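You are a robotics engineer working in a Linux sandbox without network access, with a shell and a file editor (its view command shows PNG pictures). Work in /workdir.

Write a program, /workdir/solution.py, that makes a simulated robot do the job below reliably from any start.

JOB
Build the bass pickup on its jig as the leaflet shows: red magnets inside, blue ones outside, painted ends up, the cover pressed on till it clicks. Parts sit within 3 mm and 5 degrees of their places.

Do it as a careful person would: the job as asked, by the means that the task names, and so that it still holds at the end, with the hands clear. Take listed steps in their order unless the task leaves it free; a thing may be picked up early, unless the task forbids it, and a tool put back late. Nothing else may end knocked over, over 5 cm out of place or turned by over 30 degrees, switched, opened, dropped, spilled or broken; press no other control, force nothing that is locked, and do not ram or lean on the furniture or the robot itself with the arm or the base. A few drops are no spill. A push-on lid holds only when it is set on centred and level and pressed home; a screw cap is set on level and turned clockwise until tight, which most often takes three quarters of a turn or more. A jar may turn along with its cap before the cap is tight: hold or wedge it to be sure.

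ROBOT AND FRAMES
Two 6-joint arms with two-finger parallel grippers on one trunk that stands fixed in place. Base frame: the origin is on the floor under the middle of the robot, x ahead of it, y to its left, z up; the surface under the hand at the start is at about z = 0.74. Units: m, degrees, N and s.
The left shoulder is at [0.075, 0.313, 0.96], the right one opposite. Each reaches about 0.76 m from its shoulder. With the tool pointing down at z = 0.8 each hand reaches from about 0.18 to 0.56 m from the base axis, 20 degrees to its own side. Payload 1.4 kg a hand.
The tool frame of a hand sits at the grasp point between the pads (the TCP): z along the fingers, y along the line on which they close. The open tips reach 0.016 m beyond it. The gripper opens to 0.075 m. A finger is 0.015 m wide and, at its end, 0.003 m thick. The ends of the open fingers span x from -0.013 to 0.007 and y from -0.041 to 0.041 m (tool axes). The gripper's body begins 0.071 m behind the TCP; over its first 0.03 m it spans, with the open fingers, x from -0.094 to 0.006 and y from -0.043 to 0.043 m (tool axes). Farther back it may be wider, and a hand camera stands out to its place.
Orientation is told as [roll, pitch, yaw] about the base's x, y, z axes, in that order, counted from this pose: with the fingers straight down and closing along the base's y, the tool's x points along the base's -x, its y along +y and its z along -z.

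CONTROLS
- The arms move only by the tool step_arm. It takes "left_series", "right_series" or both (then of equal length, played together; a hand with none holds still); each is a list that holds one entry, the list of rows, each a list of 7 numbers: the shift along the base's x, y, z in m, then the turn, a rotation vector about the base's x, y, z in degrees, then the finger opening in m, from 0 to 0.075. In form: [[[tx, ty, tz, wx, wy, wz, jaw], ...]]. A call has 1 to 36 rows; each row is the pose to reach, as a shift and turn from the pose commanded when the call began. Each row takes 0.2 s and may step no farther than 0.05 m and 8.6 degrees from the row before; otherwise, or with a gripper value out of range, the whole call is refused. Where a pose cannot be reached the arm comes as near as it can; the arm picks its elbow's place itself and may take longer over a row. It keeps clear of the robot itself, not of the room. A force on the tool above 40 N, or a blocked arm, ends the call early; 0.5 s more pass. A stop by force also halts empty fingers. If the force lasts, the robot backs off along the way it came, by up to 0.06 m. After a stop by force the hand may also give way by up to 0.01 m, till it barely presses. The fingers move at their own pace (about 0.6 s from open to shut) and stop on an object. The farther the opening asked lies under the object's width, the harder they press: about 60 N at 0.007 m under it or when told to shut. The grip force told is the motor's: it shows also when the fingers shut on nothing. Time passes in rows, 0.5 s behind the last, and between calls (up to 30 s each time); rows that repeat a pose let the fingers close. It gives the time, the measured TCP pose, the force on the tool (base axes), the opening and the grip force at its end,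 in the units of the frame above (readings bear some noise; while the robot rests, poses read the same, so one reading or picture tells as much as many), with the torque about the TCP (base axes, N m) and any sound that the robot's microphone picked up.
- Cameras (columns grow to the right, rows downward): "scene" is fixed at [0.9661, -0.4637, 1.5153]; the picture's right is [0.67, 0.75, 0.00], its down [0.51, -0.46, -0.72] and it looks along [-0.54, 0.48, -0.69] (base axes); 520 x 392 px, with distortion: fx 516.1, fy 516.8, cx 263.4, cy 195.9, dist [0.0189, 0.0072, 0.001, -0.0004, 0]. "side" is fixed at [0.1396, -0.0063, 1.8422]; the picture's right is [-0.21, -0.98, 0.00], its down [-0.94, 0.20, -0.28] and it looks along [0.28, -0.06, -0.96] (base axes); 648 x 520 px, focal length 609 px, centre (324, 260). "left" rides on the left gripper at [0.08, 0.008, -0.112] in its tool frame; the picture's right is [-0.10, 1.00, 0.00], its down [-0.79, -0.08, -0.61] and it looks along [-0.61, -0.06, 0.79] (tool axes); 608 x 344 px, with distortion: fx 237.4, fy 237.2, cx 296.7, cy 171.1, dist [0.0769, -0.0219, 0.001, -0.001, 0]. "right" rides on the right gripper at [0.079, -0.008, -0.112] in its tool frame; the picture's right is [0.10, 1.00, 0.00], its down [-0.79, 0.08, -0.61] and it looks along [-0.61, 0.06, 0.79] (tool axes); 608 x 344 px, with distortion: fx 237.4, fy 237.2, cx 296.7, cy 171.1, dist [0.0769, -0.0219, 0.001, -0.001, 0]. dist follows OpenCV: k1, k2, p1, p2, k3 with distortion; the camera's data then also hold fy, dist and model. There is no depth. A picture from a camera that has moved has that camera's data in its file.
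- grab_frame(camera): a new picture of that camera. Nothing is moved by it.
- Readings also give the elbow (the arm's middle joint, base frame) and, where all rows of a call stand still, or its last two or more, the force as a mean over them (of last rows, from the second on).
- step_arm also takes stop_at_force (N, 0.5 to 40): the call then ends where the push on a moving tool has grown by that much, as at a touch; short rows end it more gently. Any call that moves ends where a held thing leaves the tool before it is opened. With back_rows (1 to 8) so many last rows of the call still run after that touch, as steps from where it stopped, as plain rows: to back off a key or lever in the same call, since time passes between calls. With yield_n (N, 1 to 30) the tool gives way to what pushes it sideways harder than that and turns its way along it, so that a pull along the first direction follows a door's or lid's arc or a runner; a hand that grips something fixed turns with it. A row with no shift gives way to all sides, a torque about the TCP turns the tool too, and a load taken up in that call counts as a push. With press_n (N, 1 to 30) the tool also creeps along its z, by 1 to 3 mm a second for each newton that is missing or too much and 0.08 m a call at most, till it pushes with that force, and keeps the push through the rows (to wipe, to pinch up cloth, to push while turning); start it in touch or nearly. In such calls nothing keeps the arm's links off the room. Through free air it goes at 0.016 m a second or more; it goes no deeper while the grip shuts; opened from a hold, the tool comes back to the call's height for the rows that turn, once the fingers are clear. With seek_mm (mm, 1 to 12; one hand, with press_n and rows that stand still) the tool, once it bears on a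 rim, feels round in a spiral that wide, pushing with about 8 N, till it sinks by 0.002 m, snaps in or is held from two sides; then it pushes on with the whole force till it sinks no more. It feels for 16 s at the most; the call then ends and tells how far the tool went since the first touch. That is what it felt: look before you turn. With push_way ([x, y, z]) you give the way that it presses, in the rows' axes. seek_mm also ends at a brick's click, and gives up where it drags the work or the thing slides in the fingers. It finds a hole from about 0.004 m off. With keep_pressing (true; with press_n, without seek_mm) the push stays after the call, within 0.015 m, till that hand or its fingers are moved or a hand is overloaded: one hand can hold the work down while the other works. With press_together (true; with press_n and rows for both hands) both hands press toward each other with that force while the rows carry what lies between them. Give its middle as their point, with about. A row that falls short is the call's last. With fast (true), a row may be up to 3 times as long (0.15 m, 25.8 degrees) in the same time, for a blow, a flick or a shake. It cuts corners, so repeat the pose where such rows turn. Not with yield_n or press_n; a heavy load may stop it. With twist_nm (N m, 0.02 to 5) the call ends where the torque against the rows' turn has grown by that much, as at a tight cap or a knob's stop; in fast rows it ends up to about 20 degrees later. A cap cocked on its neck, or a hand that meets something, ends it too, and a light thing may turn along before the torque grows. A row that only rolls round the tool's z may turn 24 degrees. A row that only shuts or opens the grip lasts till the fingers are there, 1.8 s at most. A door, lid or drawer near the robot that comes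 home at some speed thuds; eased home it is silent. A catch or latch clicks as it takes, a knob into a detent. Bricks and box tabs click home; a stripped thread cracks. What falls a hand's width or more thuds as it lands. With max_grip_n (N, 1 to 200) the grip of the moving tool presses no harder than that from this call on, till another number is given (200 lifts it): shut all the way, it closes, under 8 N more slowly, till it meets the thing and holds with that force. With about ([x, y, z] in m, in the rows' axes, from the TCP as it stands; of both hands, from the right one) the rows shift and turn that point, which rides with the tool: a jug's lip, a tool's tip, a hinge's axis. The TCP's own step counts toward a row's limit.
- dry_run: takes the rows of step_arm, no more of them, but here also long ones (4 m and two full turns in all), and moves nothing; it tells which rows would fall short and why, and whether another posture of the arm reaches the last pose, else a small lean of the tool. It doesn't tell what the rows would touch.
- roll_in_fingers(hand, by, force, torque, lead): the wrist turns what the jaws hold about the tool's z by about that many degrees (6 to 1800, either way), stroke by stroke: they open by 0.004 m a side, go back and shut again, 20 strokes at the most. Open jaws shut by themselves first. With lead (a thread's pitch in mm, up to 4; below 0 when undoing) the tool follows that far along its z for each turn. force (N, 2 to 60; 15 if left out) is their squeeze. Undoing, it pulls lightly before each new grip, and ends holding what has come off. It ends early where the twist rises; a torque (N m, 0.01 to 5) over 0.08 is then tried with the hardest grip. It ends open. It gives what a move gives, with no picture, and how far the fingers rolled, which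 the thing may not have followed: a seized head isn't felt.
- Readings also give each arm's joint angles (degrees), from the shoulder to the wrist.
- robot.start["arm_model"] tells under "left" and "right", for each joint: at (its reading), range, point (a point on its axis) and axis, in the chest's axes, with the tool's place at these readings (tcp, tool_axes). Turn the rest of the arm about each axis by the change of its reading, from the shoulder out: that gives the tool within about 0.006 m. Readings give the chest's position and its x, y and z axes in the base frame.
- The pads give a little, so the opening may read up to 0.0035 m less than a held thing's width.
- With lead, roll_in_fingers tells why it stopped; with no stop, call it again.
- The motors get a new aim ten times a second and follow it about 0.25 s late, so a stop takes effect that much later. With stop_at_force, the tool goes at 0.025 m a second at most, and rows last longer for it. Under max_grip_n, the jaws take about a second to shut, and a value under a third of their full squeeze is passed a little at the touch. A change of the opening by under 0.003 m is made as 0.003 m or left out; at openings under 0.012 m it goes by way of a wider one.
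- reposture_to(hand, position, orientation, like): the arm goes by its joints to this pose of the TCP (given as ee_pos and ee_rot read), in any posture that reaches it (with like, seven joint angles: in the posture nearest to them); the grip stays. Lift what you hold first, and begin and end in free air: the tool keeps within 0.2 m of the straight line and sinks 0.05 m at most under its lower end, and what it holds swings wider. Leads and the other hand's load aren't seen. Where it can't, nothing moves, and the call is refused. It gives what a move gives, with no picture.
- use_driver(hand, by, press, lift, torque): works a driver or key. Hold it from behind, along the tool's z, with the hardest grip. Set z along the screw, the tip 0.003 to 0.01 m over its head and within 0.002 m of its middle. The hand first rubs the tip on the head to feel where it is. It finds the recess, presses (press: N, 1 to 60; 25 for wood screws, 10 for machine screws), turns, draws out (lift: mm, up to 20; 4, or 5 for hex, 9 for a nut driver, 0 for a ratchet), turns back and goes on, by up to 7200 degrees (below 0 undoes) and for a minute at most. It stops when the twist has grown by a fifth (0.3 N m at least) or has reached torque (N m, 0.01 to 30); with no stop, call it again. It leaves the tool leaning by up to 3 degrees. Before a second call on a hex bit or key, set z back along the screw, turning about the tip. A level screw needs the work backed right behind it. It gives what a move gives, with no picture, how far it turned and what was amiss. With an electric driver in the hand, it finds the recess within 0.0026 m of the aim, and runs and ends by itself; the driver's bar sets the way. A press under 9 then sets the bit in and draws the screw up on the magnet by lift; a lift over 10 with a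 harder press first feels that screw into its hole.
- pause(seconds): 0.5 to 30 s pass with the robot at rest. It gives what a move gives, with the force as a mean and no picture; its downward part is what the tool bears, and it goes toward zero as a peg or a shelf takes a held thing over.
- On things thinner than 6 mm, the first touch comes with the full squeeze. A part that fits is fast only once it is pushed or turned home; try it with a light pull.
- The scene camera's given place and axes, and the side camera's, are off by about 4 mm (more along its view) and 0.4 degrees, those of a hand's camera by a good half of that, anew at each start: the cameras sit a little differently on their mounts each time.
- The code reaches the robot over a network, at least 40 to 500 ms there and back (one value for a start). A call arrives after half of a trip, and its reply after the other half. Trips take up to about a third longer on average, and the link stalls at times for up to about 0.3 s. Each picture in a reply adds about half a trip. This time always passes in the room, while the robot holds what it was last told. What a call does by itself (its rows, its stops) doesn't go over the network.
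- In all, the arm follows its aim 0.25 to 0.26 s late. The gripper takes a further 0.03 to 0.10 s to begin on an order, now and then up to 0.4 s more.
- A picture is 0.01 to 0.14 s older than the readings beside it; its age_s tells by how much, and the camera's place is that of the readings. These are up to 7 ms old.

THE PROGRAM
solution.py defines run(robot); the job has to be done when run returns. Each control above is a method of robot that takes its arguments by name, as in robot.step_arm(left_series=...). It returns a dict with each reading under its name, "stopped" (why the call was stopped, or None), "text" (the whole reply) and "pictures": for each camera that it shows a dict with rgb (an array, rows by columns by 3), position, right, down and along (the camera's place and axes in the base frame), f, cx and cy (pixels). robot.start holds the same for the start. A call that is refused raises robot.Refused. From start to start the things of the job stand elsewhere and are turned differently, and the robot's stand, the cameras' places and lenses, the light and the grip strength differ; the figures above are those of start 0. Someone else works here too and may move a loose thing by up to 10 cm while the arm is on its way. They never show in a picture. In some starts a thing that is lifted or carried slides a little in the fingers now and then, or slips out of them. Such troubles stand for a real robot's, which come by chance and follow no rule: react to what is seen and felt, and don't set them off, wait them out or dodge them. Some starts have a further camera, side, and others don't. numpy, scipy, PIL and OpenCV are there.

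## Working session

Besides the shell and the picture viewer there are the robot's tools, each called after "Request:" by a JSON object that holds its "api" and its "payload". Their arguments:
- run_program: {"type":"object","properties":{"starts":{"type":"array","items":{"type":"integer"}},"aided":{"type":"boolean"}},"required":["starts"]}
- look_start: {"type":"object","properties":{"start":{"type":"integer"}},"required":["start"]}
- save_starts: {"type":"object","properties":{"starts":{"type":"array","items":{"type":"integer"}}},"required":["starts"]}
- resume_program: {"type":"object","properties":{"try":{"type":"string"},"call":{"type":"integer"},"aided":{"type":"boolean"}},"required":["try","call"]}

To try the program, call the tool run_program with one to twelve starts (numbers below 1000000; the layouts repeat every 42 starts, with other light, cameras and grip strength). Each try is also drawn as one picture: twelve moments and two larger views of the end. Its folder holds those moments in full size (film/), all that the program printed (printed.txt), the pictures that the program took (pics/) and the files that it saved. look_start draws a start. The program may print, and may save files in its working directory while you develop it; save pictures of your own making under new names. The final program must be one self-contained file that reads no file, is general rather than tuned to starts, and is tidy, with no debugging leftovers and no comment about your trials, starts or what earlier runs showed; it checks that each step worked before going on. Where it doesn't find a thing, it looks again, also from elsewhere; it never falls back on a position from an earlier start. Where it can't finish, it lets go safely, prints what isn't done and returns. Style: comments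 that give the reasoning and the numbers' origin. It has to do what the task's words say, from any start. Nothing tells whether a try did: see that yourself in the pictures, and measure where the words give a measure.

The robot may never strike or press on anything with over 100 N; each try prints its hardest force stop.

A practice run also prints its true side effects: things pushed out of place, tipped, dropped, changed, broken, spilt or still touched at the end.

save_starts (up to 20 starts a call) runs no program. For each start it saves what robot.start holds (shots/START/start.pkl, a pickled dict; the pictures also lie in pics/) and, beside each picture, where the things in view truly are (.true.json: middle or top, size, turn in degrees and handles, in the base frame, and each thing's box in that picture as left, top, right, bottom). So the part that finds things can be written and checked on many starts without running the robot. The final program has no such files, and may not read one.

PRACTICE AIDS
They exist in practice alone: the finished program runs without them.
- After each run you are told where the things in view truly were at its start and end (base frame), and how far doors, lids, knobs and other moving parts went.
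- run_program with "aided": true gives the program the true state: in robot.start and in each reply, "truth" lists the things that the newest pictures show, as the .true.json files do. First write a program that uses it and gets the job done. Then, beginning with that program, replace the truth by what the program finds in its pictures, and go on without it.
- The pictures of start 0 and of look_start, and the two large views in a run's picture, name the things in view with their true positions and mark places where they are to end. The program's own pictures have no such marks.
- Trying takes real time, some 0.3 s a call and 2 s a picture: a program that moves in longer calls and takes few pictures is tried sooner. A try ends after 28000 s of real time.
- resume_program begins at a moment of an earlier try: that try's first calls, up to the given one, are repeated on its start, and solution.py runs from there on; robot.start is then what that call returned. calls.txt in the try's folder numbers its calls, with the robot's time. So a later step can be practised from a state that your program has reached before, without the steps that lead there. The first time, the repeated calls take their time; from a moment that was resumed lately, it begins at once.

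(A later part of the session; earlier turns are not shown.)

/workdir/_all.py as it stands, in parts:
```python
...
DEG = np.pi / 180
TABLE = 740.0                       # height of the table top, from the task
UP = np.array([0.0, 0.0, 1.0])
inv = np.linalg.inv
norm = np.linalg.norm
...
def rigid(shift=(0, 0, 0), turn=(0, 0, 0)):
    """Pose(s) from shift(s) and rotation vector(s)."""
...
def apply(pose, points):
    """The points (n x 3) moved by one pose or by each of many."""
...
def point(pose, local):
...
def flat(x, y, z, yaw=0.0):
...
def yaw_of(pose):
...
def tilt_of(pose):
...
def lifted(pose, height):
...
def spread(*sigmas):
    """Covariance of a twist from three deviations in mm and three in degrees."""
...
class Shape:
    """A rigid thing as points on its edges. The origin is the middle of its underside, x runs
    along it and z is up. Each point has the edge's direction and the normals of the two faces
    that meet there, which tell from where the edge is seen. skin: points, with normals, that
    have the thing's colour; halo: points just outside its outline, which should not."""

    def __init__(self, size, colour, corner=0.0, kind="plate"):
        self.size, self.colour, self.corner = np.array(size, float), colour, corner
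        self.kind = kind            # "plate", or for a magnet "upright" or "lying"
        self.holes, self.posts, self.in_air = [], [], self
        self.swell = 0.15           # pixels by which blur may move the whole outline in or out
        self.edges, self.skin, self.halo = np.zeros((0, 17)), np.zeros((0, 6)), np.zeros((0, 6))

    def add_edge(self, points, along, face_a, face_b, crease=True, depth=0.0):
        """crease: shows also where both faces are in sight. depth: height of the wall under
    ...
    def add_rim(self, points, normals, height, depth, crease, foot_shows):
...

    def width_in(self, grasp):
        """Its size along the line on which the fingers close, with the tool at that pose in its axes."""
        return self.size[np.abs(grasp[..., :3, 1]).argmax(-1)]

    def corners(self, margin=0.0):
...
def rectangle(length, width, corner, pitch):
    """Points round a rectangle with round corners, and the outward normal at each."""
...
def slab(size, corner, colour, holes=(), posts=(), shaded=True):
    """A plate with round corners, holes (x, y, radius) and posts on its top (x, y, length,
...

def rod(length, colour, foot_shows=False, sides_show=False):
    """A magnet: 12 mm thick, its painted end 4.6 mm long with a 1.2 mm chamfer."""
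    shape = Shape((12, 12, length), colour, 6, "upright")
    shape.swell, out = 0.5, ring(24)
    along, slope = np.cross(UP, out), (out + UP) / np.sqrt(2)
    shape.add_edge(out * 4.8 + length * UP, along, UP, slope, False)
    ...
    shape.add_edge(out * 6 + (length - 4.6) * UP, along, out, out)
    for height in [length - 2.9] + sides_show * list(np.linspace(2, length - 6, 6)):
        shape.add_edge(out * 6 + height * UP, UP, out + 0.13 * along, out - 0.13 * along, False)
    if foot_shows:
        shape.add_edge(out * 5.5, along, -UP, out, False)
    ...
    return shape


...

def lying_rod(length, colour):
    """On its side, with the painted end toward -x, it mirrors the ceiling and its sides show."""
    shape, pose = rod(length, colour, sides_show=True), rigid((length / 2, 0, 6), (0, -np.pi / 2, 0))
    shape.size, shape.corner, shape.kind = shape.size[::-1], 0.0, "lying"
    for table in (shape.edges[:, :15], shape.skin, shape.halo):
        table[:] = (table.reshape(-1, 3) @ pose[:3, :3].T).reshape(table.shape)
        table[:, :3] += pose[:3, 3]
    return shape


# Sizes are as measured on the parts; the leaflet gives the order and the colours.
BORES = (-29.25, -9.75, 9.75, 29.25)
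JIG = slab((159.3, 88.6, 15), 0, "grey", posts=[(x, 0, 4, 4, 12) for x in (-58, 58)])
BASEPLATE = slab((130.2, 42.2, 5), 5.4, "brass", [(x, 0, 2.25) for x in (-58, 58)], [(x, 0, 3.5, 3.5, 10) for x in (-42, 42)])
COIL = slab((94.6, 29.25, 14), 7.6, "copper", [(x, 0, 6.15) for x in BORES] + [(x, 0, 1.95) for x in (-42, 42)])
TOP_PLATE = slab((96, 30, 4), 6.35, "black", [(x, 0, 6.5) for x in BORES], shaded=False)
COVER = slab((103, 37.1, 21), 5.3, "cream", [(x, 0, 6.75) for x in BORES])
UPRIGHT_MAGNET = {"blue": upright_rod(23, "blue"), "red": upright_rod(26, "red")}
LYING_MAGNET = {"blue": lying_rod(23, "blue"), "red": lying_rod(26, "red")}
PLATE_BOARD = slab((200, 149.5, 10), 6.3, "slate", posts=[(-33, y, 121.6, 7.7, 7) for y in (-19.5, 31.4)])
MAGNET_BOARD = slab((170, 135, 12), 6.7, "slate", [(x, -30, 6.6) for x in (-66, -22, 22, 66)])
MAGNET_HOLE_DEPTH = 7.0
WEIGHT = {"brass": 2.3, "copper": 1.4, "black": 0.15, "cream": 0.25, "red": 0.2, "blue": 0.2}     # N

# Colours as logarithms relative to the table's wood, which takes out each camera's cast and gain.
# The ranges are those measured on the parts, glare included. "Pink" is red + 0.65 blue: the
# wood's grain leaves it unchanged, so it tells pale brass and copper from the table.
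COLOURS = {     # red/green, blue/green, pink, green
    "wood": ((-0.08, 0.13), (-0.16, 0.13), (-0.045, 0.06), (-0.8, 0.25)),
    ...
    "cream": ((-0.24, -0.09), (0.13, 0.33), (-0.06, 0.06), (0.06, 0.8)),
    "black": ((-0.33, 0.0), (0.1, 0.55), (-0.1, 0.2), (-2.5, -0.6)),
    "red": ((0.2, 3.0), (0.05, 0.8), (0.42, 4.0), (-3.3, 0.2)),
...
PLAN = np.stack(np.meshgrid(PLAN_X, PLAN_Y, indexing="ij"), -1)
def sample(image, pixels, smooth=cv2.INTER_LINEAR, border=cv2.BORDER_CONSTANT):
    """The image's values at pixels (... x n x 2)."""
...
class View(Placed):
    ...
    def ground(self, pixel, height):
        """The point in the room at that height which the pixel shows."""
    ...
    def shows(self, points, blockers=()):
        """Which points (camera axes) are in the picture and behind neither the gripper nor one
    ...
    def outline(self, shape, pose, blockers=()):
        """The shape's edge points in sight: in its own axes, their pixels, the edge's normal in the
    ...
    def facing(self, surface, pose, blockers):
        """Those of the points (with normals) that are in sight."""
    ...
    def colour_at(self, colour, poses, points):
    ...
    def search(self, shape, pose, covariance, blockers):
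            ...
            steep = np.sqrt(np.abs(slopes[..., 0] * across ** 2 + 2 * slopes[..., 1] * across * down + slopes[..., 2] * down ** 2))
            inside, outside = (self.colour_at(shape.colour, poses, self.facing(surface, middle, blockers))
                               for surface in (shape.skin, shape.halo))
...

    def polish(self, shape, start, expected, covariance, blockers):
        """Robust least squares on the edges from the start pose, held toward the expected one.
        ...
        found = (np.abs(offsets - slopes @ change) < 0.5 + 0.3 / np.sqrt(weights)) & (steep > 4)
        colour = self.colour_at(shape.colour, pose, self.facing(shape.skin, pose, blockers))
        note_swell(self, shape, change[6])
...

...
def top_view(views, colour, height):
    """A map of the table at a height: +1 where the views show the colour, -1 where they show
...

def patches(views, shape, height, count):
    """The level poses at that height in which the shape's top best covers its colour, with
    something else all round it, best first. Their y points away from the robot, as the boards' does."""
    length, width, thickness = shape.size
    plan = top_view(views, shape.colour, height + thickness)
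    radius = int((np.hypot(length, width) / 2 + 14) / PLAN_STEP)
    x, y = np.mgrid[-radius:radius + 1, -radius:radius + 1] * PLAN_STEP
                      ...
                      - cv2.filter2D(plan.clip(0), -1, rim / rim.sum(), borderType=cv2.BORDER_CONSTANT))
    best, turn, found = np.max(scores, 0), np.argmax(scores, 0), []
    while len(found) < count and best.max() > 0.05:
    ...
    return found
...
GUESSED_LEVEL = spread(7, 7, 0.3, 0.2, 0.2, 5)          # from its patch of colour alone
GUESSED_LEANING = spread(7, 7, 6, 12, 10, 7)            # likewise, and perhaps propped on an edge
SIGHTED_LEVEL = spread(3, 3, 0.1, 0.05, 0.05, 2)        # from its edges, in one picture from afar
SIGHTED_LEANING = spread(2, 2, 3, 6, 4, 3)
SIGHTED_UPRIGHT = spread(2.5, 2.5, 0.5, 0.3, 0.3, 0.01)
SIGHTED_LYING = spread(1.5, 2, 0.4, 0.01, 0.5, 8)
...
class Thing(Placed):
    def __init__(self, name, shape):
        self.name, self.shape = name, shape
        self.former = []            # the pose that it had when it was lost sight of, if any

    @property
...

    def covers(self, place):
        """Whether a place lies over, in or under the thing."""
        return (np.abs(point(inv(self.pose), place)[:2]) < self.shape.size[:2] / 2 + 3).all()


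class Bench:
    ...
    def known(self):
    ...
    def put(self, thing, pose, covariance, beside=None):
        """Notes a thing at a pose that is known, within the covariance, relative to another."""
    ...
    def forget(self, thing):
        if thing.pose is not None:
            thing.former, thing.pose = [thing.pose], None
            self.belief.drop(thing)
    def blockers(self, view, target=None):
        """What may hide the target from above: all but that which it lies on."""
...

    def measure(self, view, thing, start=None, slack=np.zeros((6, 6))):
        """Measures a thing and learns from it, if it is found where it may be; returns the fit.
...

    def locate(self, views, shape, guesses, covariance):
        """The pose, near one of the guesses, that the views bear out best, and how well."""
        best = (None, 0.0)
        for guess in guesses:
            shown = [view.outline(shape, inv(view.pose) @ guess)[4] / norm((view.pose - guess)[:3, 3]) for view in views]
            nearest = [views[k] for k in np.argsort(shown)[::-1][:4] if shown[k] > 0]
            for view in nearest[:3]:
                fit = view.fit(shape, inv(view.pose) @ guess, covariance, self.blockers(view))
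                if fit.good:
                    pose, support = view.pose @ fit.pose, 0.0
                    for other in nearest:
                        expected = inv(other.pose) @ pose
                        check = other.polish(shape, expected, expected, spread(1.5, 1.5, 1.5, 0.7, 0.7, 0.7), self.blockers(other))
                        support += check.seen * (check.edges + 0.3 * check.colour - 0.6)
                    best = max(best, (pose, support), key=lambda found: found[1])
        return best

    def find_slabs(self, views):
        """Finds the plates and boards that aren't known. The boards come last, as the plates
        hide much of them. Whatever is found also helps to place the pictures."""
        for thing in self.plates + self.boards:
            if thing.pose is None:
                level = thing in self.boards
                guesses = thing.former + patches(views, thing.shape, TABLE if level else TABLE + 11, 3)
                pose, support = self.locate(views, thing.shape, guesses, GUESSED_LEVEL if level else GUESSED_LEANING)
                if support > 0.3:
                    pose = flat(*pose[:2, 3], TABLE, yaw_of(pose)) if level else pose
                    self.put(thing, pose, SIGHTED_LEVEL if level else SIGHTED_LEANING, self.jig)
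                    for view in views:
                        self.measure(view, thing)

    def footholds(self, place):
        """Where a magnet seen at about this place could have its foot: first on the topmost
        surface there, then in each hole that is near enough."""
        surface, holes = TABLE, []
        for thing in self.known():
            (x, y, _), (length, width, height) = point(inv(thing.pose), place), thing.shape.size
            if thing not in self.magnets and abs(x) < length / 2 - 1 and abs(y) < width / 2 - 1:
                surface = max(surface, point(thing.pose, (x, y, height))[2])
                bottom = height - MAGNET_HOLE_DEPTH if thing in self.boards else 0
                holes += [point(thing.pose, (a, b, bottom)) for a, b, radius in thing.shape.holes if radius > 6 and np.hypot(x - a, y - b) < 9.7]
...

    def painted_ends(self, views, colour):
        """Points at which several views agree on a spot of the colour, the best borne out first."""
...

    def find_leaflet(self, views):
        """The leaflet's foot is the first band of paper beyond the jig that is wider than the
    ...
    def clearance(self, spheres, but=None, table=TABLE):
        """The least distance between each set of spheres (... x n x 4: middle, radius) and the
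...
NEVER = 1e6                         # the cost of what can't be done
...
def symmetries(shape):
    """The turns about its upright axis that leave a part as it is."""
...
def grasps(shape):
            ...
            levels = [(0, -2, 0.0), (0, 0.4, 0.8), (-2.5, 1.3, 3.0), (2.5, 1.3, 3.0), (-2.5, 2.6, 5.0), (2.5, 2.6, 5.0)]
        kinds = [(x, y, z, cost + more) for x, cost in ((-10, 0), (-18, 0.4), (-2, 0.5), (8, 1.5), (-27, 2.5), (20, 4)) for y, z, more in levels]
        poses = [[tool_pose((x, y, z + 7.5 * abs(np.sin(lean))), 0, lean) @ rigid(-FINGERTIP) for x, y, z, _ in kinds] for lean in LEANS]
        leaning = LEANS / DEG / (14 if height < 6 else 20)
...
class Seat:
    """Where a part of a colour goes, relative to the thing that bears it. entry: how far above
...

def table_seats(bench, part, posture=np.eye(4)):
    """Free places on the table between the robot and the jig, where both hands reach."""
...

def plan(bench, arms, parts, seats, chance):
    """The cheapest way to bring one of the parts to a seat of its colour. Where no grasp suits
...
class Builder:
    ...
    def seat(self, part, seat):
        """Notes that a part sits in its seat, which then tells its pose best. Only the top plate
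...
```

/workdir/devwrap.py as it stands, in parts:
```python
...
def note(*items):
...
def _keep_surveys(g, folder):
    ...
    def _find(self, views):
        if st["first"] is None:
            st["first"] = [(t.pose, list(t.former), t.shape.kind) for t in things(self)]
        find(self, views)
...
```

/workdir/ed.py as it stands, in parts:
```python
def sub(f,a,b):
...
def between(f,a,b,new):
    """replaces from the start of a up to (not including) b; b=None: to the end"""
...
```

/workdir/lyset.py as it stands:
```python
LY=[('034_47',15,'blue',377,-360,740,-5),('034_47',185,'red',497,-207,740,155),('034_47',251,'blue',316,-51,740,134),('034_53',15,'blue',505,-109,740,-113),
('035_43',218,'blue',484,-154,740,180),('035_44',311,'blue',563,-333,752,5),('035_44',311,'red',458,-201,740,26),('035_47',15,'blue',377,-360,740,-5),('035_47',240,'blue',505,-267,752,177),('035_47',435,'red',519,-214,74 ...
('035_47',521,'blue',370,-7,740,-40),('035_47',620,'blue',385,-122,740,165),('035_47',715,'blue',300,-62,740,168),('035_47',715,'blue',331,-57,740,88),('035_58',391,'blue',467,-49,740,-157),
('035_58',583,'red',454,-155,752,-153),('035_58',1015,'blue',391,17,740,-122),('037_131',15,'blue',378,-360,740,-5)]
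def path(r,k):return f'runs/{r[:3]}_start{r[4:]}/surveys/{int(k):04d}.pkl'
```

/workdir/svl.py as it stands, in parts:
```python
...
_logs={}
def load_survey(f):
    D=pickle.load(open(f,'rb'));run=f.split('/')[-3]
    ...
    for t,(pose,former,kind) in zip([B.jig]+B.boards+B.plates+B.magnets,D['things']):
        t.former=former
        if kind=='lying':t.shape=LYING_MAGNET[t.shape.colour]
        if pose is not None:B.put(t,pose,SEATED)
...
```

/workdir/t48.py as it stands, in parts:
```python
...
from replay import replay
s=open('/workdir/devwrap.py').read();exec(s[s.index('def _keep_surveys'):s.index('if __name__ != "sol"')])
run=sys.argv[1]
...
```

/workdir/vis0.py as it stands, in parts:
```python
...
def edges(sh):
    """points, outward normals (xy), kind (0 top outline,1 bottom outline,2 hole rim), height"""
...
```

View /workdir/v/m.png

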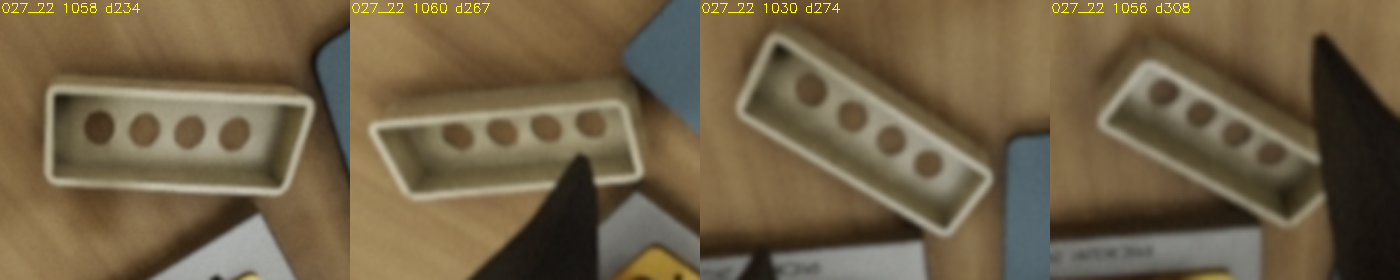

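```bash
cd /workdir && cat > p1.py <<'E'
from ed import *
# ---- shapes
sub('1','''    that meet there, which tell from where the edge is seen. skin: points, with normals, that
    have the thing's colour; halo: points just outside its outline, which should not."""''',
'''    that meet there, which tell from where the edge is seen. skin: points, with normals, that
    show its tint; halo: points just outside its outline, which should not."""''')
sub('1','''        self.holes, self.posts, self.in_air = [], [], self
''','''        self.holes, self.posts, self.in_air, self.tint = [], [], self, colour
        self.tipping = None         # if it lies the wrong way up: a pose from which it falls over rightly
''')
sub('1','''    def width_in(self, grasp):''','''    def fallen(self, tint, tipping):
        """Makes this the shape of a fallen part, which is righted by a turn about x or y (degrees)."""
        pose = rigid(turn=np.array(tipping + (0,)) * DEG)
        self.tint, self.tipping = tint, lifted(pose, -apply(pose, self.corners())[:, 2].min())
        return self

    def width_in(self, grasp):''')
sub('1','def rod(length, colour, foot_shows=False, sides_show=False):','def rod(length, colour, foot_shows=False, side_points=0):')
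sub('1','''    for height in [length - 2.9] + sides_show * list(np.linspace(2, length - 6, 6)):
        shape.add_edge(out * 6 + height * UP, UP, out + 0.13 * along, out - 0.13 * along, False)
''','''    for radius, height in [(6, length - 2.9)] + [(5.6, height) for height in np.linspace(1.5, length - 6, side_points)]:
        shape.add_edge(out * radius + height * UP, UP, out + 0.13 * along, out - 0.13 * along, False)
''')
between('1','def lying_rod(length, colour):','# Sizes are as measured','''def lying_rod(length, colour):
    """On its side, with the painted end toward -x, its steel mirrors the ceiling. That shows which
    way it points, and tells it from other things of its paint's colour.
    The hand can lean by under 40 degrees either way at the table, so it is let go 14 degrees
    short of upright, on its foot's rim. It would topple from 23 degrees on; from 14 it rights itself."""
    shape, pose = rod(length, colour, foot_shows=True, side_points=16), rigid((length / 2, 0, 6), (0, -np.pi / 2, 0))
    shape.size, shape.corner, shape.kind = shape.size[::-1], 0.0, "lying"
    shape.edges[:, :15] = (shape.edges[:, :15].reshape(-1, 3) @ pose[:3, :3].T).reshape(-1, 15)
    shape.edges[:, :3] += pose[:3, 3]
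    bare = np.linspace(7 - length / 2, length / 2 - 2, 6)
    shape.skin = np.array([(x, y, 11.6, *UP) for x in bare for y in (-1.5, 0, 1.5)])
    shape.halo = np.array([(x, y, 8, *UP) for x in bare for y in (-10, 10)]
                          + [(x, y, 11.6, *UP) for x in (2 - length / 2, length / 2 + 4) for y in (-2, 0, 2)])
    return shape.fallen("steel", (0, 76))


def postures(plate, under, hollow=False):
    """How a thick plate may lie after a fall: upright, upside down or on its side. It topples on
    from 102 degrees end over end and from 38 degrees sideways, so it is turned some 10 more."""
    length, width, height = plate.size
    over = slab(plate.size, plate.corner, plate.colour, [] if hollow else plate.holes)
    if hollow:
        points, normals = rectangle(length - 5.4, width - 5.4, plate.corner - 2.7, length / 36)
        over.add_rim(points, -normals, height, 0, True, False)
    return [plate, over.fallen(under, (0, 112)), slab((length, height, width), 0, plate.colour).fallen(plate.colour, (50, 0))]


''')
sub('1','''UPRIGHT_MAGNET = {''','''POSTURES = {"copper": postures(COIL, "black"), "cream": postures(COVER, "shaded cream", hollow=True)}
UPRIGHT_MAGNET = {''')
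sub('1','''    "black": ((''','''    "shaded cream": ((-0.24, -0.07), (-0.06, 0.33), (-0.1, 0.05), (-0.7, 0.8)),
    "steel": ((-0.24, -0.09), (0.2, 0.44), (0.01, 0.1), (-2.0, 0.6)),
    "black": ((''')
sub('2','self.colour_at(shape.colour, poses, self.facing(surface','self.colour_at(shape.tint, poses, self.facing(surface')
sub('2','colour = self.colour_at(shape.colour, pose,','colour = self.colour_at(shape.tint, pose,')
sub('2','''def patches(views, shape, height, count):
    """The level poses at that height in which the shape's top best covers its colour, with
    something else all round it, best first. Their y points away from the robot, as the boards' does."""
    length, width, thickness = shape.size
    plan = top_view(views, shape.colour, height + thickness)
''','''def patches(views, shape, height, count, free=True):
    """The level poses at that height in which the shape's top best covers its tint, with
    something else all round it, best first. Their y points away from the robot, as the boards'
    does. free: the cells in which it may lie."""
    length, width, thickness = shape.size
    plan = top_view(views, shape.tint, height + thickness)
''')
sub('2','best, turn, found = np.max(scores, 0), np.argmax(scores, 0), []','best, turn, found = np.max(scores, 0) * free, np.argmax(scores, 0), []')

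# ---- finding
sub('4','''        self.former = []            # the pose that it had when it was lost sight of, if any
''','''        self.postures = [shape]     # the shapes in which it may be found
        self.former = None          # its pose when it was lost sight of
''')
sub('4','''    def covers(self, place):
        """Whether a place lies over, in or under the thing."""
        return (np.abs(point(inv(self.pose), place)[:2]) < self.shape.size[:2] / 2 + 3).all()
''','''    def covers(self, places):
        """Which places lie over, in or under the thing."""
        return (np.abs((places - self.pose[:3, 3]) @ self.pose[:3, :2]) < self.shape.size[:2] / 2 + 3).all(-1)
''')
sub('4','thing.former, thing.pose = [thing.pose], None','thing.former, thing.pose = thing.pose, None')
between('4','    def locate(self, views','    def footholds','''    def locate(self, views, shape, guesses, covariance):
        """How well the views bear out the best pose near one of the guesses, and that pose."""
        best = (0.0, None)
        for guess in guesses:
            shown = [view.outline(shape, inv(view.pose) @ guess)[4] / norm((view.pose - guess)[:3, 3]) for view in views]
            nearest = [views[k] for k in np.argsort(shown)[::-1][:4] if shown[k] > 0]
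            for view in nearest[:3]:
                fit = view.fit(shape, inv(view.pose) @ guess, covariance, self.blockers(view))
                pose, support = view.pose @ fit.pose, 0.0
                if fit.good and tilt_of(pose) < 38 * DEG:
                    for other in nearest:
                        expected = inv(other.pose) @ pose
                        check = other.polish(shape, expected, expected, spread(1.5, 1.5, 1.5, 0.7, 0.7, 0.7), self.blockers(other))
                        support += check.seen * (check.edges + 0.3 * check.colour - 0.6)
                    best = max(best, (support, pose), key=lambda found: found[0])
        return best

    def find_slabs(self, views):
        """Finds the plates and boards that aren't known. Those that haven't been handled come
        first and are most likely where they were. The boards come last, as the plates hide much
        of them. Whatever is found also helps to place the pictures."""
        for thing in sorted(self.plates, key=lambda plate: len(plate.postures)) + self.boards:
            if thing.pose is not None:
                continue
            level, found = thing in self.boards, []
            height, doubt = (TABLE, GUESSED_LEVEL) if level else (TABLE + 11, GUESSED_LEANING)
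            free = self.leaflet is None or ~self.leaflet.covers(np.dstack([PLAN, np.full(PLAN.shape[:2], TABLE)]))
            for shape in thing.postures:
                found.append((*self.locate(views, shape, patches(views, shape, height, 3, free), doubt), shape))
            if thing.former is not None:
                support, pose = self.locate(views, thing.shape, [thing.former], doubt)
                found.append((1.25 * support, pose, thing.shape))
            note("slabs", thing.name, [(round(s, 2), None if p is None else p[:3, 3].round()) for s, p, _ in found])
            support, pose, shape = max(found, key=lambda item: item[0])
            if support > 0.3:
                thing.shape, pose = shape, flat(*pose[:2, 3], TABLE, yaw_of(pose)) if level else pose
                self.put(thing, pose, SIGHTED_LEVEL if level else SIGHTED_LEANING, self.jig)
                for view in views:
                    self.measure(view, thing)

''')
between('4','    def painted_ends(self, views','    def find_leaflet','''    def standing(self, patched, shape):
        """Upright magnets (support, pose), from points at which several views agree on a spot of paint."""
        found, length = [], shape.size[2]
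        for view, spots, _ in patched:
            for spot in spots:
                points = np.array([view.ground(spot, TABLE + height) for height in range(2, 60, 2)])
                votes = np.zeros(len(points))
                for other, seen, streaks in patched:
                    pixels = other.pixels(points)
                    miss = norm(pixels[:, None] - seen, axis=2).min(1, initial=99)
                    shown = other.shows(apply(inv(other.pose), points + UP), self.blockers(other))
                    near = norm(points - other.pose[:3, 3], axis=1) < 380
                    votes += np.where(miss < 5, 1 - (miss / 6) ** 2, shown * (-0.5 * near - sample(streaks, pixels)))
                end = points[votes.argmax()]
                foot = min(self.footholds(end), key=lambda foot: abs(foot[2] + length - end[2]))
                if votes.max() > 1.3 and end[2] - foot[2] > length - 8:
                    found.append((votes.max(), rigid(foot)))
        return found

    def lying(self, patched, shape):
        """Lying magnets (support, pose). Their paint may show in a single view, so each spot of it
        is tried for steel that reaches out from it, and the likeliest are checked by their edges."""
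        views, guesses = [view for view, _, _ in patched], []
        around = rigid(turn=np.outer(np.arange(0, 360, 10) * DEG, UP)) @ flat(shape.size[0] / 2 - 2, 0, 0)
        for view, spots, _ in patched:
            for spot in spots:
                surface = self.footholds(view.ground(spot, TABLE + 15))[0][2]
                end = view.ground(spot, surface + 8)
                poses, scores, weights = flat(*end[:2], surface) @ around, 0.0, 0.3
                for other, _, streaks in patched:
                    if other.shows(apply(inv(other.pose), [end + 4 * UP]), self.blockers(other))[0]:
                        inside, outside = (other.colour_at("steel", inv(other.pose) @ poses, points[:, :3]) for points in (shape.skin, shape.halo))
                        weight = (250 / norm(end - other.pose[:3, 3])) ** 3
                        scores, weights = scores + weight * (inside - outside - sample(streaks, other.pixels([end]))), weights + weight
                guesses.append((np.max(scores) / weights, poses[np.argmax(scores)]))
        tried = []
        for score, pose in sorted(guesses, key=lambda guess: -guess[0]):
            if score > 0.15 and len(tried) < 6 and all(norm((pose - other)[:3, 3]) > 5 for other in tried):
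                tried.append(pose)
                note("lying", shape.colour, score, pose[:3, 3].round(), yaw_of(pose) / DEG)
        return [found for found in (self.locate(views, shape, [pose], SIGHTED_LYING) for pose in tried) if found[0] > 0.5]

    def find_magnets(self, views):
        """Finds the magnets that aren't known."""
        for find, shapes, doubt in ((self.standing, UPRIGHT_MAGNET, SIGHTED_UPRIGHT), (self.lying, LYING_MAGNET, SIGHTED_LYING)):
            for colour, shape in shapes.items():
                wanted = [magnet for magnet in self.magnets if magnet.pose is None and magnet.shape.colour == colour]
                found = find([(view, *view.spots(colour)) for view in views], shape) if wanted else []
                for _, pose in sorted(found, key=lambda item: -item[0]):
                    taken = any(norm((magnet.pose - pose)[:2, 3]) < 10 for magnet in self.magnets if magnet.pose is not None)
                    if wanted and not taken and not self.leaflet.covers(pose[:3, 3]):
                        wanted[0].shape = shape
                        self.put(wanted.pop(0), pose, doubt, self.jig)

''')
E
python p1.py && python - <<'E'
import re
s=open('/workdir/svl.py').read()
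s=s.replace("t.former=former\n","t.former=(former[0] if former else None) if isinstance(former,list) else former\n        if t in B.plates and handled and t.former is not None:t.postures=POSTURES.get(t.shape.colour,t.postures)\n").replace("def load_survey(f):","def load_survey(f,handled=False):")
open('/workdir/svl.py','w').write(s)
s=open('/workdir/devwrap.py').read().replace("list(t.former)","t.former");open('/workdir/devwrap.py','w').write(s)
E
cat > t58.py <<'E'
"""lying-magnet candidates in the labelled surveys, with the first n views"""
from svl import *
import dev
from lyset import *
dev.note=lambda *a:print('    ',*[f"{x:.2f}" if isinstance(x,float) else x for x in a]) if a[0]=='lying' and len(sys.argv)>1 else None
for r,k in sorted({l[:2] for l in LY}):
    B,V=load_survey(path(r,k));B.find_slabs(V);B.leaflet or B.find_leaflet(V);print(r,k,len(V),[l[2:] for l in LY if l[:2]==(r,k)])
    for c,S in LYING_MAGNET.items():
        t0=time.time();F=B.lying([(v,*v.spots(c)) for v in V],S)
        print('  ',c,f"{time.time()-t0:.0f}s",*[f"{s:.2f}{p[:3,3].round().astype(int)}{yaw_of(p)/DEG:.0f}" for s,p in F],flush=True)
E
timeout 570 python t58.py
```

```text
034_47 15 6 [('blue', 377, -360, 740, -5)]
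   blue 0s 1.54[ 376 -359  740]-4
   red 0s
034_47 185 20 [('red', 497, -207, 740, 155)]
   blue 1s 1.95[ 378 -357  740]-7 0.88[ 496 -451  740]-85
   red 2s 1.86[ 497 -207  740]155 1.10[499 -81 755]89 0.67[ 492 -108  754]85 0.65[496 -69 755]80
034_47 251 6 [('blue', 316, -51, 740, 134)]
   blue 1s 1.97[316 -51 740]134 0.60[ 497 -149  755]87
   red 1s 1.60[ 497 -205  740]156 0.51[497 -53 755]-88
034_53 15 6 [('blue', 505, -109, 740, -113)]
   blue 1s 2.19[ 504 -110  740]-112
   red 1s 0.81[ 705 -366  740]92
035_43 218 28 [('blue', 484, -154, 740, 180)]
   blue 1s 1.78[ 486 -154  740]-176
   red 2s
035_44 311 6 [('blue', 563, -333, 752, 5), ('red', 458, -201, 740, 26)]
   blue 1s 1.10[ 563 -334  752]4 0.51[ 572 -343  740]5
   red 1s 1.70[ 458 -202  740]22
035_47 15 6 [('blue', 377, -360, 740, -5)]
   blue 0s 1.52[ 376 -359  740]-4
   red 0s
035_47 240 6 [('blue', 505, -267, 752, 177)]
   blue 1s 1.94[ 378 -356  740]-3 1.28[ 506 -267  752]176
   red 1s 0.77[ 406 -319  752]103
035_47 435 28 [('red', 519, -214, 740, 165)]
   blue 1s 1.92[ 506 -265  752]175
   red 3s 1.41[ 517 -215  740]163 1.13[498 -79 755]91 1.12[497 -89 755]-88 0.54[498 -52 755]-90 0.99[ 500 -135  755]-88 0.87[683  71 740]20
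035_47 521 28 [('blue', 370, -7, 740, -40)]
   blue 1s 2.07[370  -7 740]-38
   red 3s 1.45[ 518 -216  740]162 1.15[498 -89 755]-89 0.98[ 495 -101  754]-89 0.60[498 -63 754]-89 0.86[ 500 -108  755]92
035_47 620 28 [('blue', 385, -122, 740, 165)]
   blue 1s 2.23[ 385 -122  740]164
   red 3s 1.63[ 517 -213  740]168 0.91[494 -99 754]-88 1.11[497 -90 755]-89 1.10[ 498 -108  754]90
035_47 715 28 [('blue', 300, -62, 740, 168), ('blue', 331, -57, 740, 88)]
   blue 2s 1.70[331 -57 740]89 2.02[299 -62 740]168
   red 3s 1.40[ 517 -217  740]165 0.89[498 -93 754]-89 1.09[ 498 -108  754]90 0.66[497 -71 755]90 0.57[686  64 740]29
035_58 391 20 [('blue', 467, -49, 740, -157)]
   blue 1s 1.43[467 -49 740]-157
   red 1s 0.62[655 213 740]69
035_58 583 20 [('red', 454, -155, 752, -153)]
   blue 2s 1.62[466 -50 740]-156 1.15[487  30 755]89 0.85[483  49 755]75
   red 2s 1.89[ 454 -155  752]-153 1.07[486  41 755]90 0.99[483  49 755]82
035_58 1015 6 [('blue', 391, 17, 740, -122)]
   blue 1s 1.58[391  17 740]-122 0.74[483  -6 755]87 0.75[483 -14 755]82
   red 0s
037_131 15 6 [('blue', 378, -360, 740, -5)]
   blue 0s 1.63[ 377 -360  740]-4
   red 0s
```

```bash
cd /workdir && cat > t58.py <<'E'
"""lying-magnet candidates in the labelled surveys"""
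from svl import *
import dev
from lyset import *
for r,k in sorted({l[:2] for l in LY}):
    B,V=load_survey(path(r,k));B.find_slabs(V);B.leaflet or B.find_leaflet(V);print(r,k,len(V),[l[2:] for l in LY if l[:2]==(r,k)])
    for c,S in LYING_MAGNET.items():
        sc={};dev.note=lambda *a:sc.update({tuple(a[3]):a[2]}) if a[0]=='lying' else 0
        F=B.lying([(v,*v.spots(c)) for v in V],S)
        for s,p in F:
            pts=[(2.3-S.size[0]/2,y,11.6) for y in (-2,0,2)]
            W=sorted([(norm((v.pose-p)[:3,3]),v.colour_at(c,inv(v.pose)@p,pts),v.colour_at('steel',inv(v.pose)@p,S.skin[:,:3])) for v in V if v.shows(apply(inv(v.pose)@p,pts),B.blockers(v)).all()])[:4]
            k0=min(sc,key=lambda q:norm(np.array(q)-p[:3,3]))
            print('   ',c,f"{s:.2f}{p[:3,3].round().astype(int)}{yaw_of(p)/DEG:.0f} pre{sc[k0]:.2f}",'paint',np.array(W)[:,1] if W else '','steel',np.array(W)[:,2] if W else '',flush=True)
E
timeout 570 python t58.py | cut -c1-130
```

```text
034_47 15 6 [('blue', 377, -360, 740, -5)]
    blue 1.54[ 376 -359  740]-4 pre0.81 paint [1. 1. 1.] steel [0.93 0.95 0.95]
034_47 185 20 [('red', 497, -207, 740, 155)]
    blue 1.95[ 378 -357  740]-7 pre0.83 paint [1. 1. 1. 1.] steel [1.   0.97 0.98 0.82]
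    blue 0.88[ 496 -451  740]-85 pre0.25 paint [0. 0. 0. 0.] steel [0.68 0.59 0.78 0.94]
    red 1.86[ 497 -207  740]155 pre0.75 paint [0.95 1.   0.48 0.8 ] steel [0.81 0.91 0.83 0.72]
    red 1.10[499 -81 755]89 pre0.58 paint [0. 0. 0. 0.] steel [0.99 0.62 0.97 0.96]
    red 0.67[ 492 -108  754]85 pre0.57 paint [0. 0.] steel [1.   0.98]
    red 0.65[496 -69 755]80 pre0.56 paint [0. 0. 0. 0.] steel [1.   0.93 0.98 0.97]
034_47 251 6 [('blue', 316, -51, 740, 134)]
    blue 1.97[316 -51 740]134 pre0.79 paint [1.   1.   0.98 0.99] steel [0.99 0.83 0.99 0.65]
    blue 0.60[ 497 -149  755]87 pre0.33 paint [0. 0. 0. 0.] steel [1.   1.   0.92 0.81]
    red 1.60[ 497 -205  740]156 pre0.62 paint [0.5  0.02 0.2  0.12] steel [0.89 0.87 0.73 0.86]
    red 0.51[497 -53 755]-88 pre0.24 paint [0. 0. 0. 0.] steel [1.   0.87 0.94 0.71]
034_53 15 6 [('blue', 505, -109, 740, -113)]
    blue 2.19[ 504 -110  740]-112 pre0.84 paint [1.   0.92 0.7  1.  ] steel [0.99 0.99 0.96 0.94]
    red 0.81[ 705 -366  740]92 pre0.19 paint [0. 0. 0.] steel [0.29 0.28 0.21]
035_43 218 28 [('blue', 484, -154, 740, 180)]
    blue 1.78[ 486 -154  740]-176 pre0.73 paint [0.99 0.87 0.85 0.23] steel [0.81 0.97 0.99 0.83]
035_44 311 6 [('blue', 563, -333, 752, 5), ('red', 458, -201, 740, 26)]
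    blue 1.10[ 563 -334  752]4 pre0.60 paint [1.   0.9  0.79] steel [0.76 0.87 0.93]
    blue 0.51[ 572 -343  740]5 pre0.20 paint [0.   0.95 0.82] steel [0.   0.86 0.91]
    red 1.70[ 458 -202  740]22 pre0.82 paint [1.   1.   1.   0.81] steel [0.9  0.9  0.82 0.85]
035_47 15 6 [('blue', 377, -360, 740, -5)]
    blue 1.52[ 376 -359  740]-4 pre0.82 paint [1. 1. 1.] steel [0.93 0.96 0.95]
035_47 240 6 [('blue', 505, -267, 752, 177)]
    blue 1.94[ 378 -356  740]-3 pre0.84 paint [1. 1. 1.] steel [0.97 0.9  0.97]
    blue 1.28[ 506 -267  752]176 pre0.64 paint [0.82 0.84 0.37 0.48] steel [0.88 0.88 0.68 0.6 ]
    red 0.77[ 406 -319  752]103 pre0.21 paint [0.   0.   0.38 0.  ] steel [0.41 0.38 0.54 0.4 ]
035_47 435 28 [('red', 519, -214, 740, 165)]
    blue 1.92[ 506 -265  752]175 pre0.75 paint [1.   0.99 0.96 0.98] steel [0.96 0.88 0.86 0.93]
    red 1.41[ 517 -215  740]163 pre0.65 paint [1.   0.74 0.91 0.99] steel [0.96 0.84 0.91 0.87]
    red 1.13[498 -79 755]91 pre0.60 paint [0. 0. 0. 0.] steel [1.   1.   1.   0.75]
    red 1.12[497 -89 755]-88 pre0.58 paint [0. 0. 0. 0.] steel [1.   0.99 1.   0.85]
    red 0.54[498 -52 755]-90 pre0.56 paint [0. 0. 0. 0.] steel [1.   1.   0.96 0.98]
    red 0.99[ 500 -135  755]-88 pre0.48 paint [0. 0. 0. 0.] steel [0.99 0.99 1.   0.  ]
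    red 0.87[683  71 740]20 pre0.19 paint [0.85 0.   0.   0.  ] steel [0.76 0.3  0.92 0.  ]
035_47 521 28 [('blue', 370, -7, 740, -40)]
    blue 2.07[370  -7 740]-38 pre0.76 paint [1. 1. 1. 1.] steel [0.87 0.98 0.91 0.13]
    red 1.45[ 518 -216  740]162 pre0.68 paint [0.71 0.56 1.   0.62] steel [0.86 0.78 0.9  0.66]
    red 1.15[498 -89 755]-89 pre0.60 paint [0. 0. 0. 0.] steel [1.   1.   0.99 0.64]
    red 0.98[ 495 -101  754]-89 pre0.59 paint [0. 0. 0. 0.] steel [1. 1. 1. 1.]
    red 0.60[498 -63 754]-89 pre0.57 paint [0. 0. 0. 0.] steel [1.   1.   0.84 0.89]
    red 0.86[ 500 -108  755]92 pre0.55 paint [0. 0. 0. 0.] steel [0.96 0.89 0.24 0.  ]
035_47 620 28 [('blue', 385, -122, 740, 165)]
    blue 2.23[ 385 -122  740]164 pre0.83 paint [1.   1.   0.96 1.  ] steel [1.   0.49 0.86 0.99]
    red 1.63[ 517 -213  740]168 pre0.65 paint [0.8  0.9  0.73 0.44] steel [0.91 0.84 0.87 0.71]
    red 0.91[494 -99 754]-88 pre0.62 paint [0. 0. 0. 0.] steel [1.   1.   0.83 1.  ]
    red 1.11[497 -90 755]-89 pre0.62 paint [0. 0. 0. 0.] steel [1.   1.   0.99 0.58]
    red 1.10[ 498 -108  754]90 pre0.56 paint [0. 0. 0. 0.] steel [1.   0.99 0.42 0.24]
035_47 715 28 [('blue', 300, -62, 740, 168), ('blue', 331, -57, 740, 88)]
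    blue 1.70[331 -57 740]89 pre0.89 paint [1. 1. 1. 1.] steel [1.   1.   0.99 0.93]
    blue 2.02[299 -62 740]168 pre0.89 paint [1. 1. 1. 1.] steel [0.99 1.   1.   1.  ]
    red 1.40[ 517 -217  740]165 pre0.64 paint [0.63 0.58 0.73 0.13] steel [0.72 0.59 0.9  0.7 ]
    red 0.89[498 -93 754]-89 pre0.59 paint [0. 0. 0. 0.] steel [1.   0.98 0.88 0.44]
    red 1.09[ 498 -108  754]90 pre0.59 paint [0. 0. 0. 0.] steel [1.   1.   0.94 0.5 ]
    red 0.66[497 -71 755]90 pre0.56 paint [0. 0. 0. 0.] steel [1.   1.   0.97 0.62]
    red 0.57[686  64 740]29 pre0.17 paint [0. 0. 0. 0.] steel [0.18 0.98 1.   0.  ]
035_58 391 20 [('blue', 467, -49, 740, -157)]
    blue 1.43[467 -49 740]-157 pre0.79 paint [0.94 0.98 0.7  0.33] steel [1.   0.8  0.96 0.95]
    red 0.62[655 213 740]69 pre0.18 paint [0.   0.32 0.  ] steel [0.85 0.02 0.  ]
035_58 583 20 [('red', 454, -155, 752, -153)]
    blue 1.62[466 -50 740]-156 pre0.81 paint [1.   0.94 0.73 0.36] steel [1.   0.87 0.94 0.95]
    blue 1.15[487  30 755]89 pre0.53 paint [0. 0. 0. 0.] steel [0.9  0.93 0.73 0.5 ]
    blue 0.85[483  49 755]75 pre0.44 paint [0. 0. 0. 0.] steel [0.67 0.99 0.96 0.99]
    red 1.89[ 454 -155  752]-153 pre0.78 paint [1.   0.94 1.   0.89] steel [0.95 0.79 1.   0.85]
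    red 1.07[486  41 755]90 pre0.55 paint [0. 0. 0. 0.] steel [0.96 0.97 0.35 0.94]
    red 0.99[483  49 755]82 pre0.48 paint [0. 0. 0. 0.] steel [0.65 1.   0.96 0.99]
035_58 1015 6 [('blue', 391, 17, 740, -122)]
    blue 1.58[391  17 740]-122 pre0.77 paint [1.   0.94 1.   0.81] steel [0.92 0.92 0.9  0.86]
    blue 0.74[483  -6 755]87 pre0.43 paint [0. 0. 0. 0.] steel [0.84 0.75 0.63 0.85]
    blue 0.75[483 -14 755]82 pre0.33 paint [0. 0. 0. 0.] steel [0.82 0.57 0.77 0.69]
037_131 15 6 [('blue', 378, -360, 740, -5)]
    blue 1.63[ 377 -360  740]-4 pre0.84 paint [1. 1. 1.] steel [1.   1.   0.99]
```

```bash
cd /workdir && cat > p2.py <<'E'
from ed import *
between('4','    def lying(self, patched','    def find_magnets','''    def lying(self, patched, shape):
        """Lying magnets (support, pose). Their paint may show in a single view, so each spot of it
        is tried for steel that reaches out from it, and the likeliest are checked by their edges."""
        views, guesses = [view for view, _, _ in patched], []
        around = rigid(turn=np.outer(np.arange(0, 360, 10) * DEG, UP)) @ flat(shape.size[0] / 2 - 2, 0, 0)
        for view, spots, _ in patched:
            for spot in spots:
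                surface = self.footholds(view.ground(spot, TABLE + 15))[0][2]
                end = view.ground(spot, surface + 9)
                seeing = [item for item in patched if self.in_sight(item[0], end[None])[0]]
                if any(other is view for other, _, _ in seeing) and not self.leaflet.covers(end):
                    poses = flat(*end[:2], surface) @ around
                    steel = [other.colour_at("steel", inv(other.pose) @ poses, shape.skin[:, :3])
                             - other.colour_at("steel", inv(other.pose) @ poses, shape.halo[:, :3])
                             - sample(streaks, other.pixels([end])) for other, _, streaks in seeing]
                    steel = np.average(steel, 0, [norm(end - other.pose[:3, 3]) ** -3 for other, _, _ in seeing])
                    guesses.append((steel.max(), poses[steel.argmax()]))
        tried = []
        for steel, pose in sorted(guesses, key=lambda guess: -guess[0]):
            if steel > 0.3 and len(tried) < 6 and all(norm((pose - other)[:3, 3]) > 5 for other in tried):
                tried.append(pose)
                note("lying", shape.colour, steel, pose[:3, 3].round(), yaw_of(pose) / DEG)
        return [found for found in (self.locate(views, shape, [pose], SIGHTED_LYING) for pose in tried) if found[0] > 0.6]

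''')
sub('4','shown = other.shows(apply(inv(other.pose), points + UP), self.blockers(other))','shown = self.in_sight(other, points + UP)')
sub('4','''    def measure(self, view, thing''','''    def in_sight(self, view, places):
        return view.shows(apply(inv(view.pose), places), self.blockers(view))

    def measure(self, view, thing''')
# ---- planning
sub('5','''        kinds = [(x, y, z, cost + more) for x, cost in ((-10, 0), (-18, 0.4), (-2, 0.5), (8, 1.5), (-27, 2.5), (20, 4)) for y, z, more in levels]
''','''        places = [(-10, 0), (-18, 0.4), (-2, 0.5), (8, 1.5), (-27, 2.5), (20, 4), (10 - length / 2, 6), (length / 2 - 10, 6)]
        kinds = [(x, y, z, cost + more) for x, cost in places for y, z, more in levels]
''')
between('5','def table_seats(','def plan(','''def table_seats(bench, part, tipped=False):
    """Free places on the table between the robot and the jig, where both hands reach. tipped:
    a fallen part is let go there so that it falls over rightly."""
    places = np.array([(x, y, TABLE) for x in range(310, 480, 20) for y in range(-160, 161, 20)], float)
    spare = bench.clearance(np.c_[places + 5 * UP, np.zeros(len(places))][:, None], part, table=0)
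    costs = norm(places[:, :2] - (400, 0), axis=1) - 2 * np.minimum(spare, 90)
    costs[spare < min(part.shape.size[0] / 2 + 20, spare.max())] = NEVER
    posture, span = (part.shape.tipping, 360) if tipped else (np.eye(4), 360 / len(symmetries(part.shape)))
    seats = []
    for _ in range(3):
        if costs.min() < NEVER:
            place = places[costs.argmin()]
            costs[norm(places - place, axis=1) < 70] = NEVER
            seats += [Seat(part.shape.colour, bench.jig, inv(bench.jig.pose) @ flat(*place, yaw) @ posture)
                      for yaw in np.arange(0, span, 45) * DEG]
    return seats


def goals(bench, part, seats):
    """Where a part is to go next. One that has fallen over is first righted on the table."""
    if part.shape.tipping is not None:
        return table_seats(bench, part, tipped=True)
    return [seat for seat in seats if seat.colour == part.shape.colour]


''')
E
python p2.py && timeout 570 python t58.py | cut -c1-130 | grep -v "pre0.[789]. paint \[[01]\.[0-9 ]. *[01]\.[ 5-9]"; sed -n 1,40p t26.py
```

```text
034_47 15 6 [('blue', 377, -360, 740, -5)]
    blue 1.63[ 376 -358  740]-1 pre0.97 paint [1. 1. 1.] steel [0.91 0.8  0.96]
034_47 185 20 [('red', 497, -207, 740, 155)]
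    blue 1.98[ 378 -357  740]-7 pre0.89 paint [1. 1. 1. 1.] steel [1.   0.97 0.98 0.82]
034_47 251 6 [('blue', 316, -51, 740, 134)]
    red 1.68[ 497 -205  740]159 pre0.81 paint [0.39 0.01 0.09 0.15] steel [0.89 0.87 0.69 0.85]
034_53 15 6 [('blue', 505, -109, 740, -113)]
035_43 218 28 [('blue', 484, -154, 740, 180)]
035_44 311 6 [('blue', 563, -333, 752, 5), ('red', 458, -201, 740, 26)]
    blue 1.16[ 561 -330  752]9 pre0.77 paint [1. 1. 1.] steel [0.43 0.82 0.86]
035_47 15 6 [('blue', 377, -360, 740, -5)]
    blue 1.59[ 376 -359  740]-1 pre0.97 paint [1. 1. 1.] steel [0.91 0.82 0.96]
035_47 240 6 [('blue', 505, -267, 752, 177)]
    blue 1.94[ 378 -356  740]-3 pre0.98 paint [1. 1. 1.] steel [0.97 0.9  0.97]
035_47 435 28 [('red', 519, -214, 740, 165)]
035_47 521 28 [('blue', 370, -7, 740, -40)]
    blue 2.06[370  -7 740]-38 pre0.78 paint [1. 1. 1. 1.] steel [0.87 0.98 0.91 0.13]
035_47 620 28 [('blue', 385, -122, 740, 165)]
    blue 2.21[ 385 -122  740]164 pre0.86 paint [1. 1. 1. 1.] steel [1.   0.44 0.9  1.  ]
035_47 715 28 [('blue', 300, -62, 740, 168), ('blue', 331, -57, 740, 88)]
    blue 1.72[331 -57 740]90 pre0.92 paint [1. 1. 1. 1.] steel [1.   1.   0.99 0.94]
    blue 2.01[299 -62 740]168 pre0.91 paint [1. 1. 1. 1.] steel [0.99 1.   1.   1.  ]
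035_58 391 20 [('blue', 467, -49, 740, -157)]
    red 0.64[1074 -667  740]-31 pre0.34 paint [0.   0.09 0.  ] steel [0.85 0.17 0.  ]
035_58 583 20 [('red', 454, -155, 752, -153)]
035_58 1015 6 [('blue', 391, 17, 740, -122)]
037_131 15 6 [('blue', 378, -360, 740, -5)]
    blue 1.64[ 377 -360  740]-4 pre0.99 paint [1. 1. 1.] steel [0.99 1.   0.99]
"""offline planning over all layouts: t26.py [steps] [starts]"""
from dev import *
import dev
TR=pickle.load(open('truth.pkl','rb'))
def describe(r):
    T=r.tool;tip=point(r.grasp,FINGERTIP)
    return (f"{r.arm.name[0]}{min(r.cost,99):.1f} l{np.arcsin(-r.grasp[0,2]*np.sign(r.grasp[1,1]))/DEG:.0f} x{tip[0]:.0f} z{tip[2]-7.5*abs(r.grasp[0,2]):.1f}"+(f" y{tip[1]:.0f}" if abs(tip[1])>.3 else "")+(f" r{np.arcsin(r.grasp[2,1])/DEG:.0f}" if abs(r.grasp[2,1])>.01 else "")+("" if r.seat.entry else " REST"))
def setup(s):
    b=Builder(Fake(pickle.load(open(f'shots/{s}/start.pkl','rb'))));B=b.bench;P=TR[s]
    for t in [B.jig]+B.boards+B.plates:B.put(t,P[t.name].copy(),SEATED)
    M=list(P['magnets'])
    for m in B.magnets:
        k=[i for i,x in enumerate(M) if x[0]==m.shape.colour][0];c,ly,Q=M.pop(k);B.put(m,Q,SEATED)
        if ly:m.shape=LYING_MAGNET[c];m.pose=flat(*point(Q,(0,0,11.5))[:2],TABLE,np.arctan2(-Q[1,2],-Q[0,2]))
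    x,y=P['jig'][:2,3]
    B.leaflet=Thing('l',Shape((150,440,320),None));B.leaflet.pose=rigid((x+90,y,TABLE),(0,26*DEG,0))@rigid((75,0,0))
    return b
def play(s,steps):
    b=setup(s);B=b.bench;out=[]
    for name,seats in b.steps.items():
        for _ in range(12):
            free=[x for x in seats if x not in b.seated]
            if not free:break
            parts=[p for p in B.plates+B.magnets if p not in b.seated.values() and any(x.colour==p.shape.colour for x in free)]
            if name[0:3] in steps:
                r=plan(B,b.arms,parts,free,lambda sh:0);out.append(f"{r.part.shape.colour[:3]} {describe(r)}")
                if not r.seat.entry and r.cost<NEVER:
                    P=r.seat.pose;out[-1]+=f" {P[0,3]:.0f},{P[1,3]:.0f} y{np.arctan2(-P[0,1],P[1,1])/DEG:.0f}"
                    if tilt_of(P)>1:r.part.shape=UPRIGHT_MAGNET[r.part.shape.colour];P=rigid(P[:3,3]);out[-1]+=" STAND"
                    B.put(r.part,P,SEATED);continue
                part=r.part
            else:part=parts[0]
            seat=r.seat if name[0:3] in steps and r.seat.entry else [x for x in free if x.colour==part.shape.colour][0]
            part.shape=UPRIGHT_MAGNET.get(part.shape.colour,part.shape);part.pose=seat.pose;b.seat(part,seat)
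    return out
if __name__=='__main__':
    steps=sys.argv[1];S=[int(a) for a in sys.argv[2:]] or range(42)
    for s in S:print(s,' | '.join(play(s,steps)),flush=True)
```

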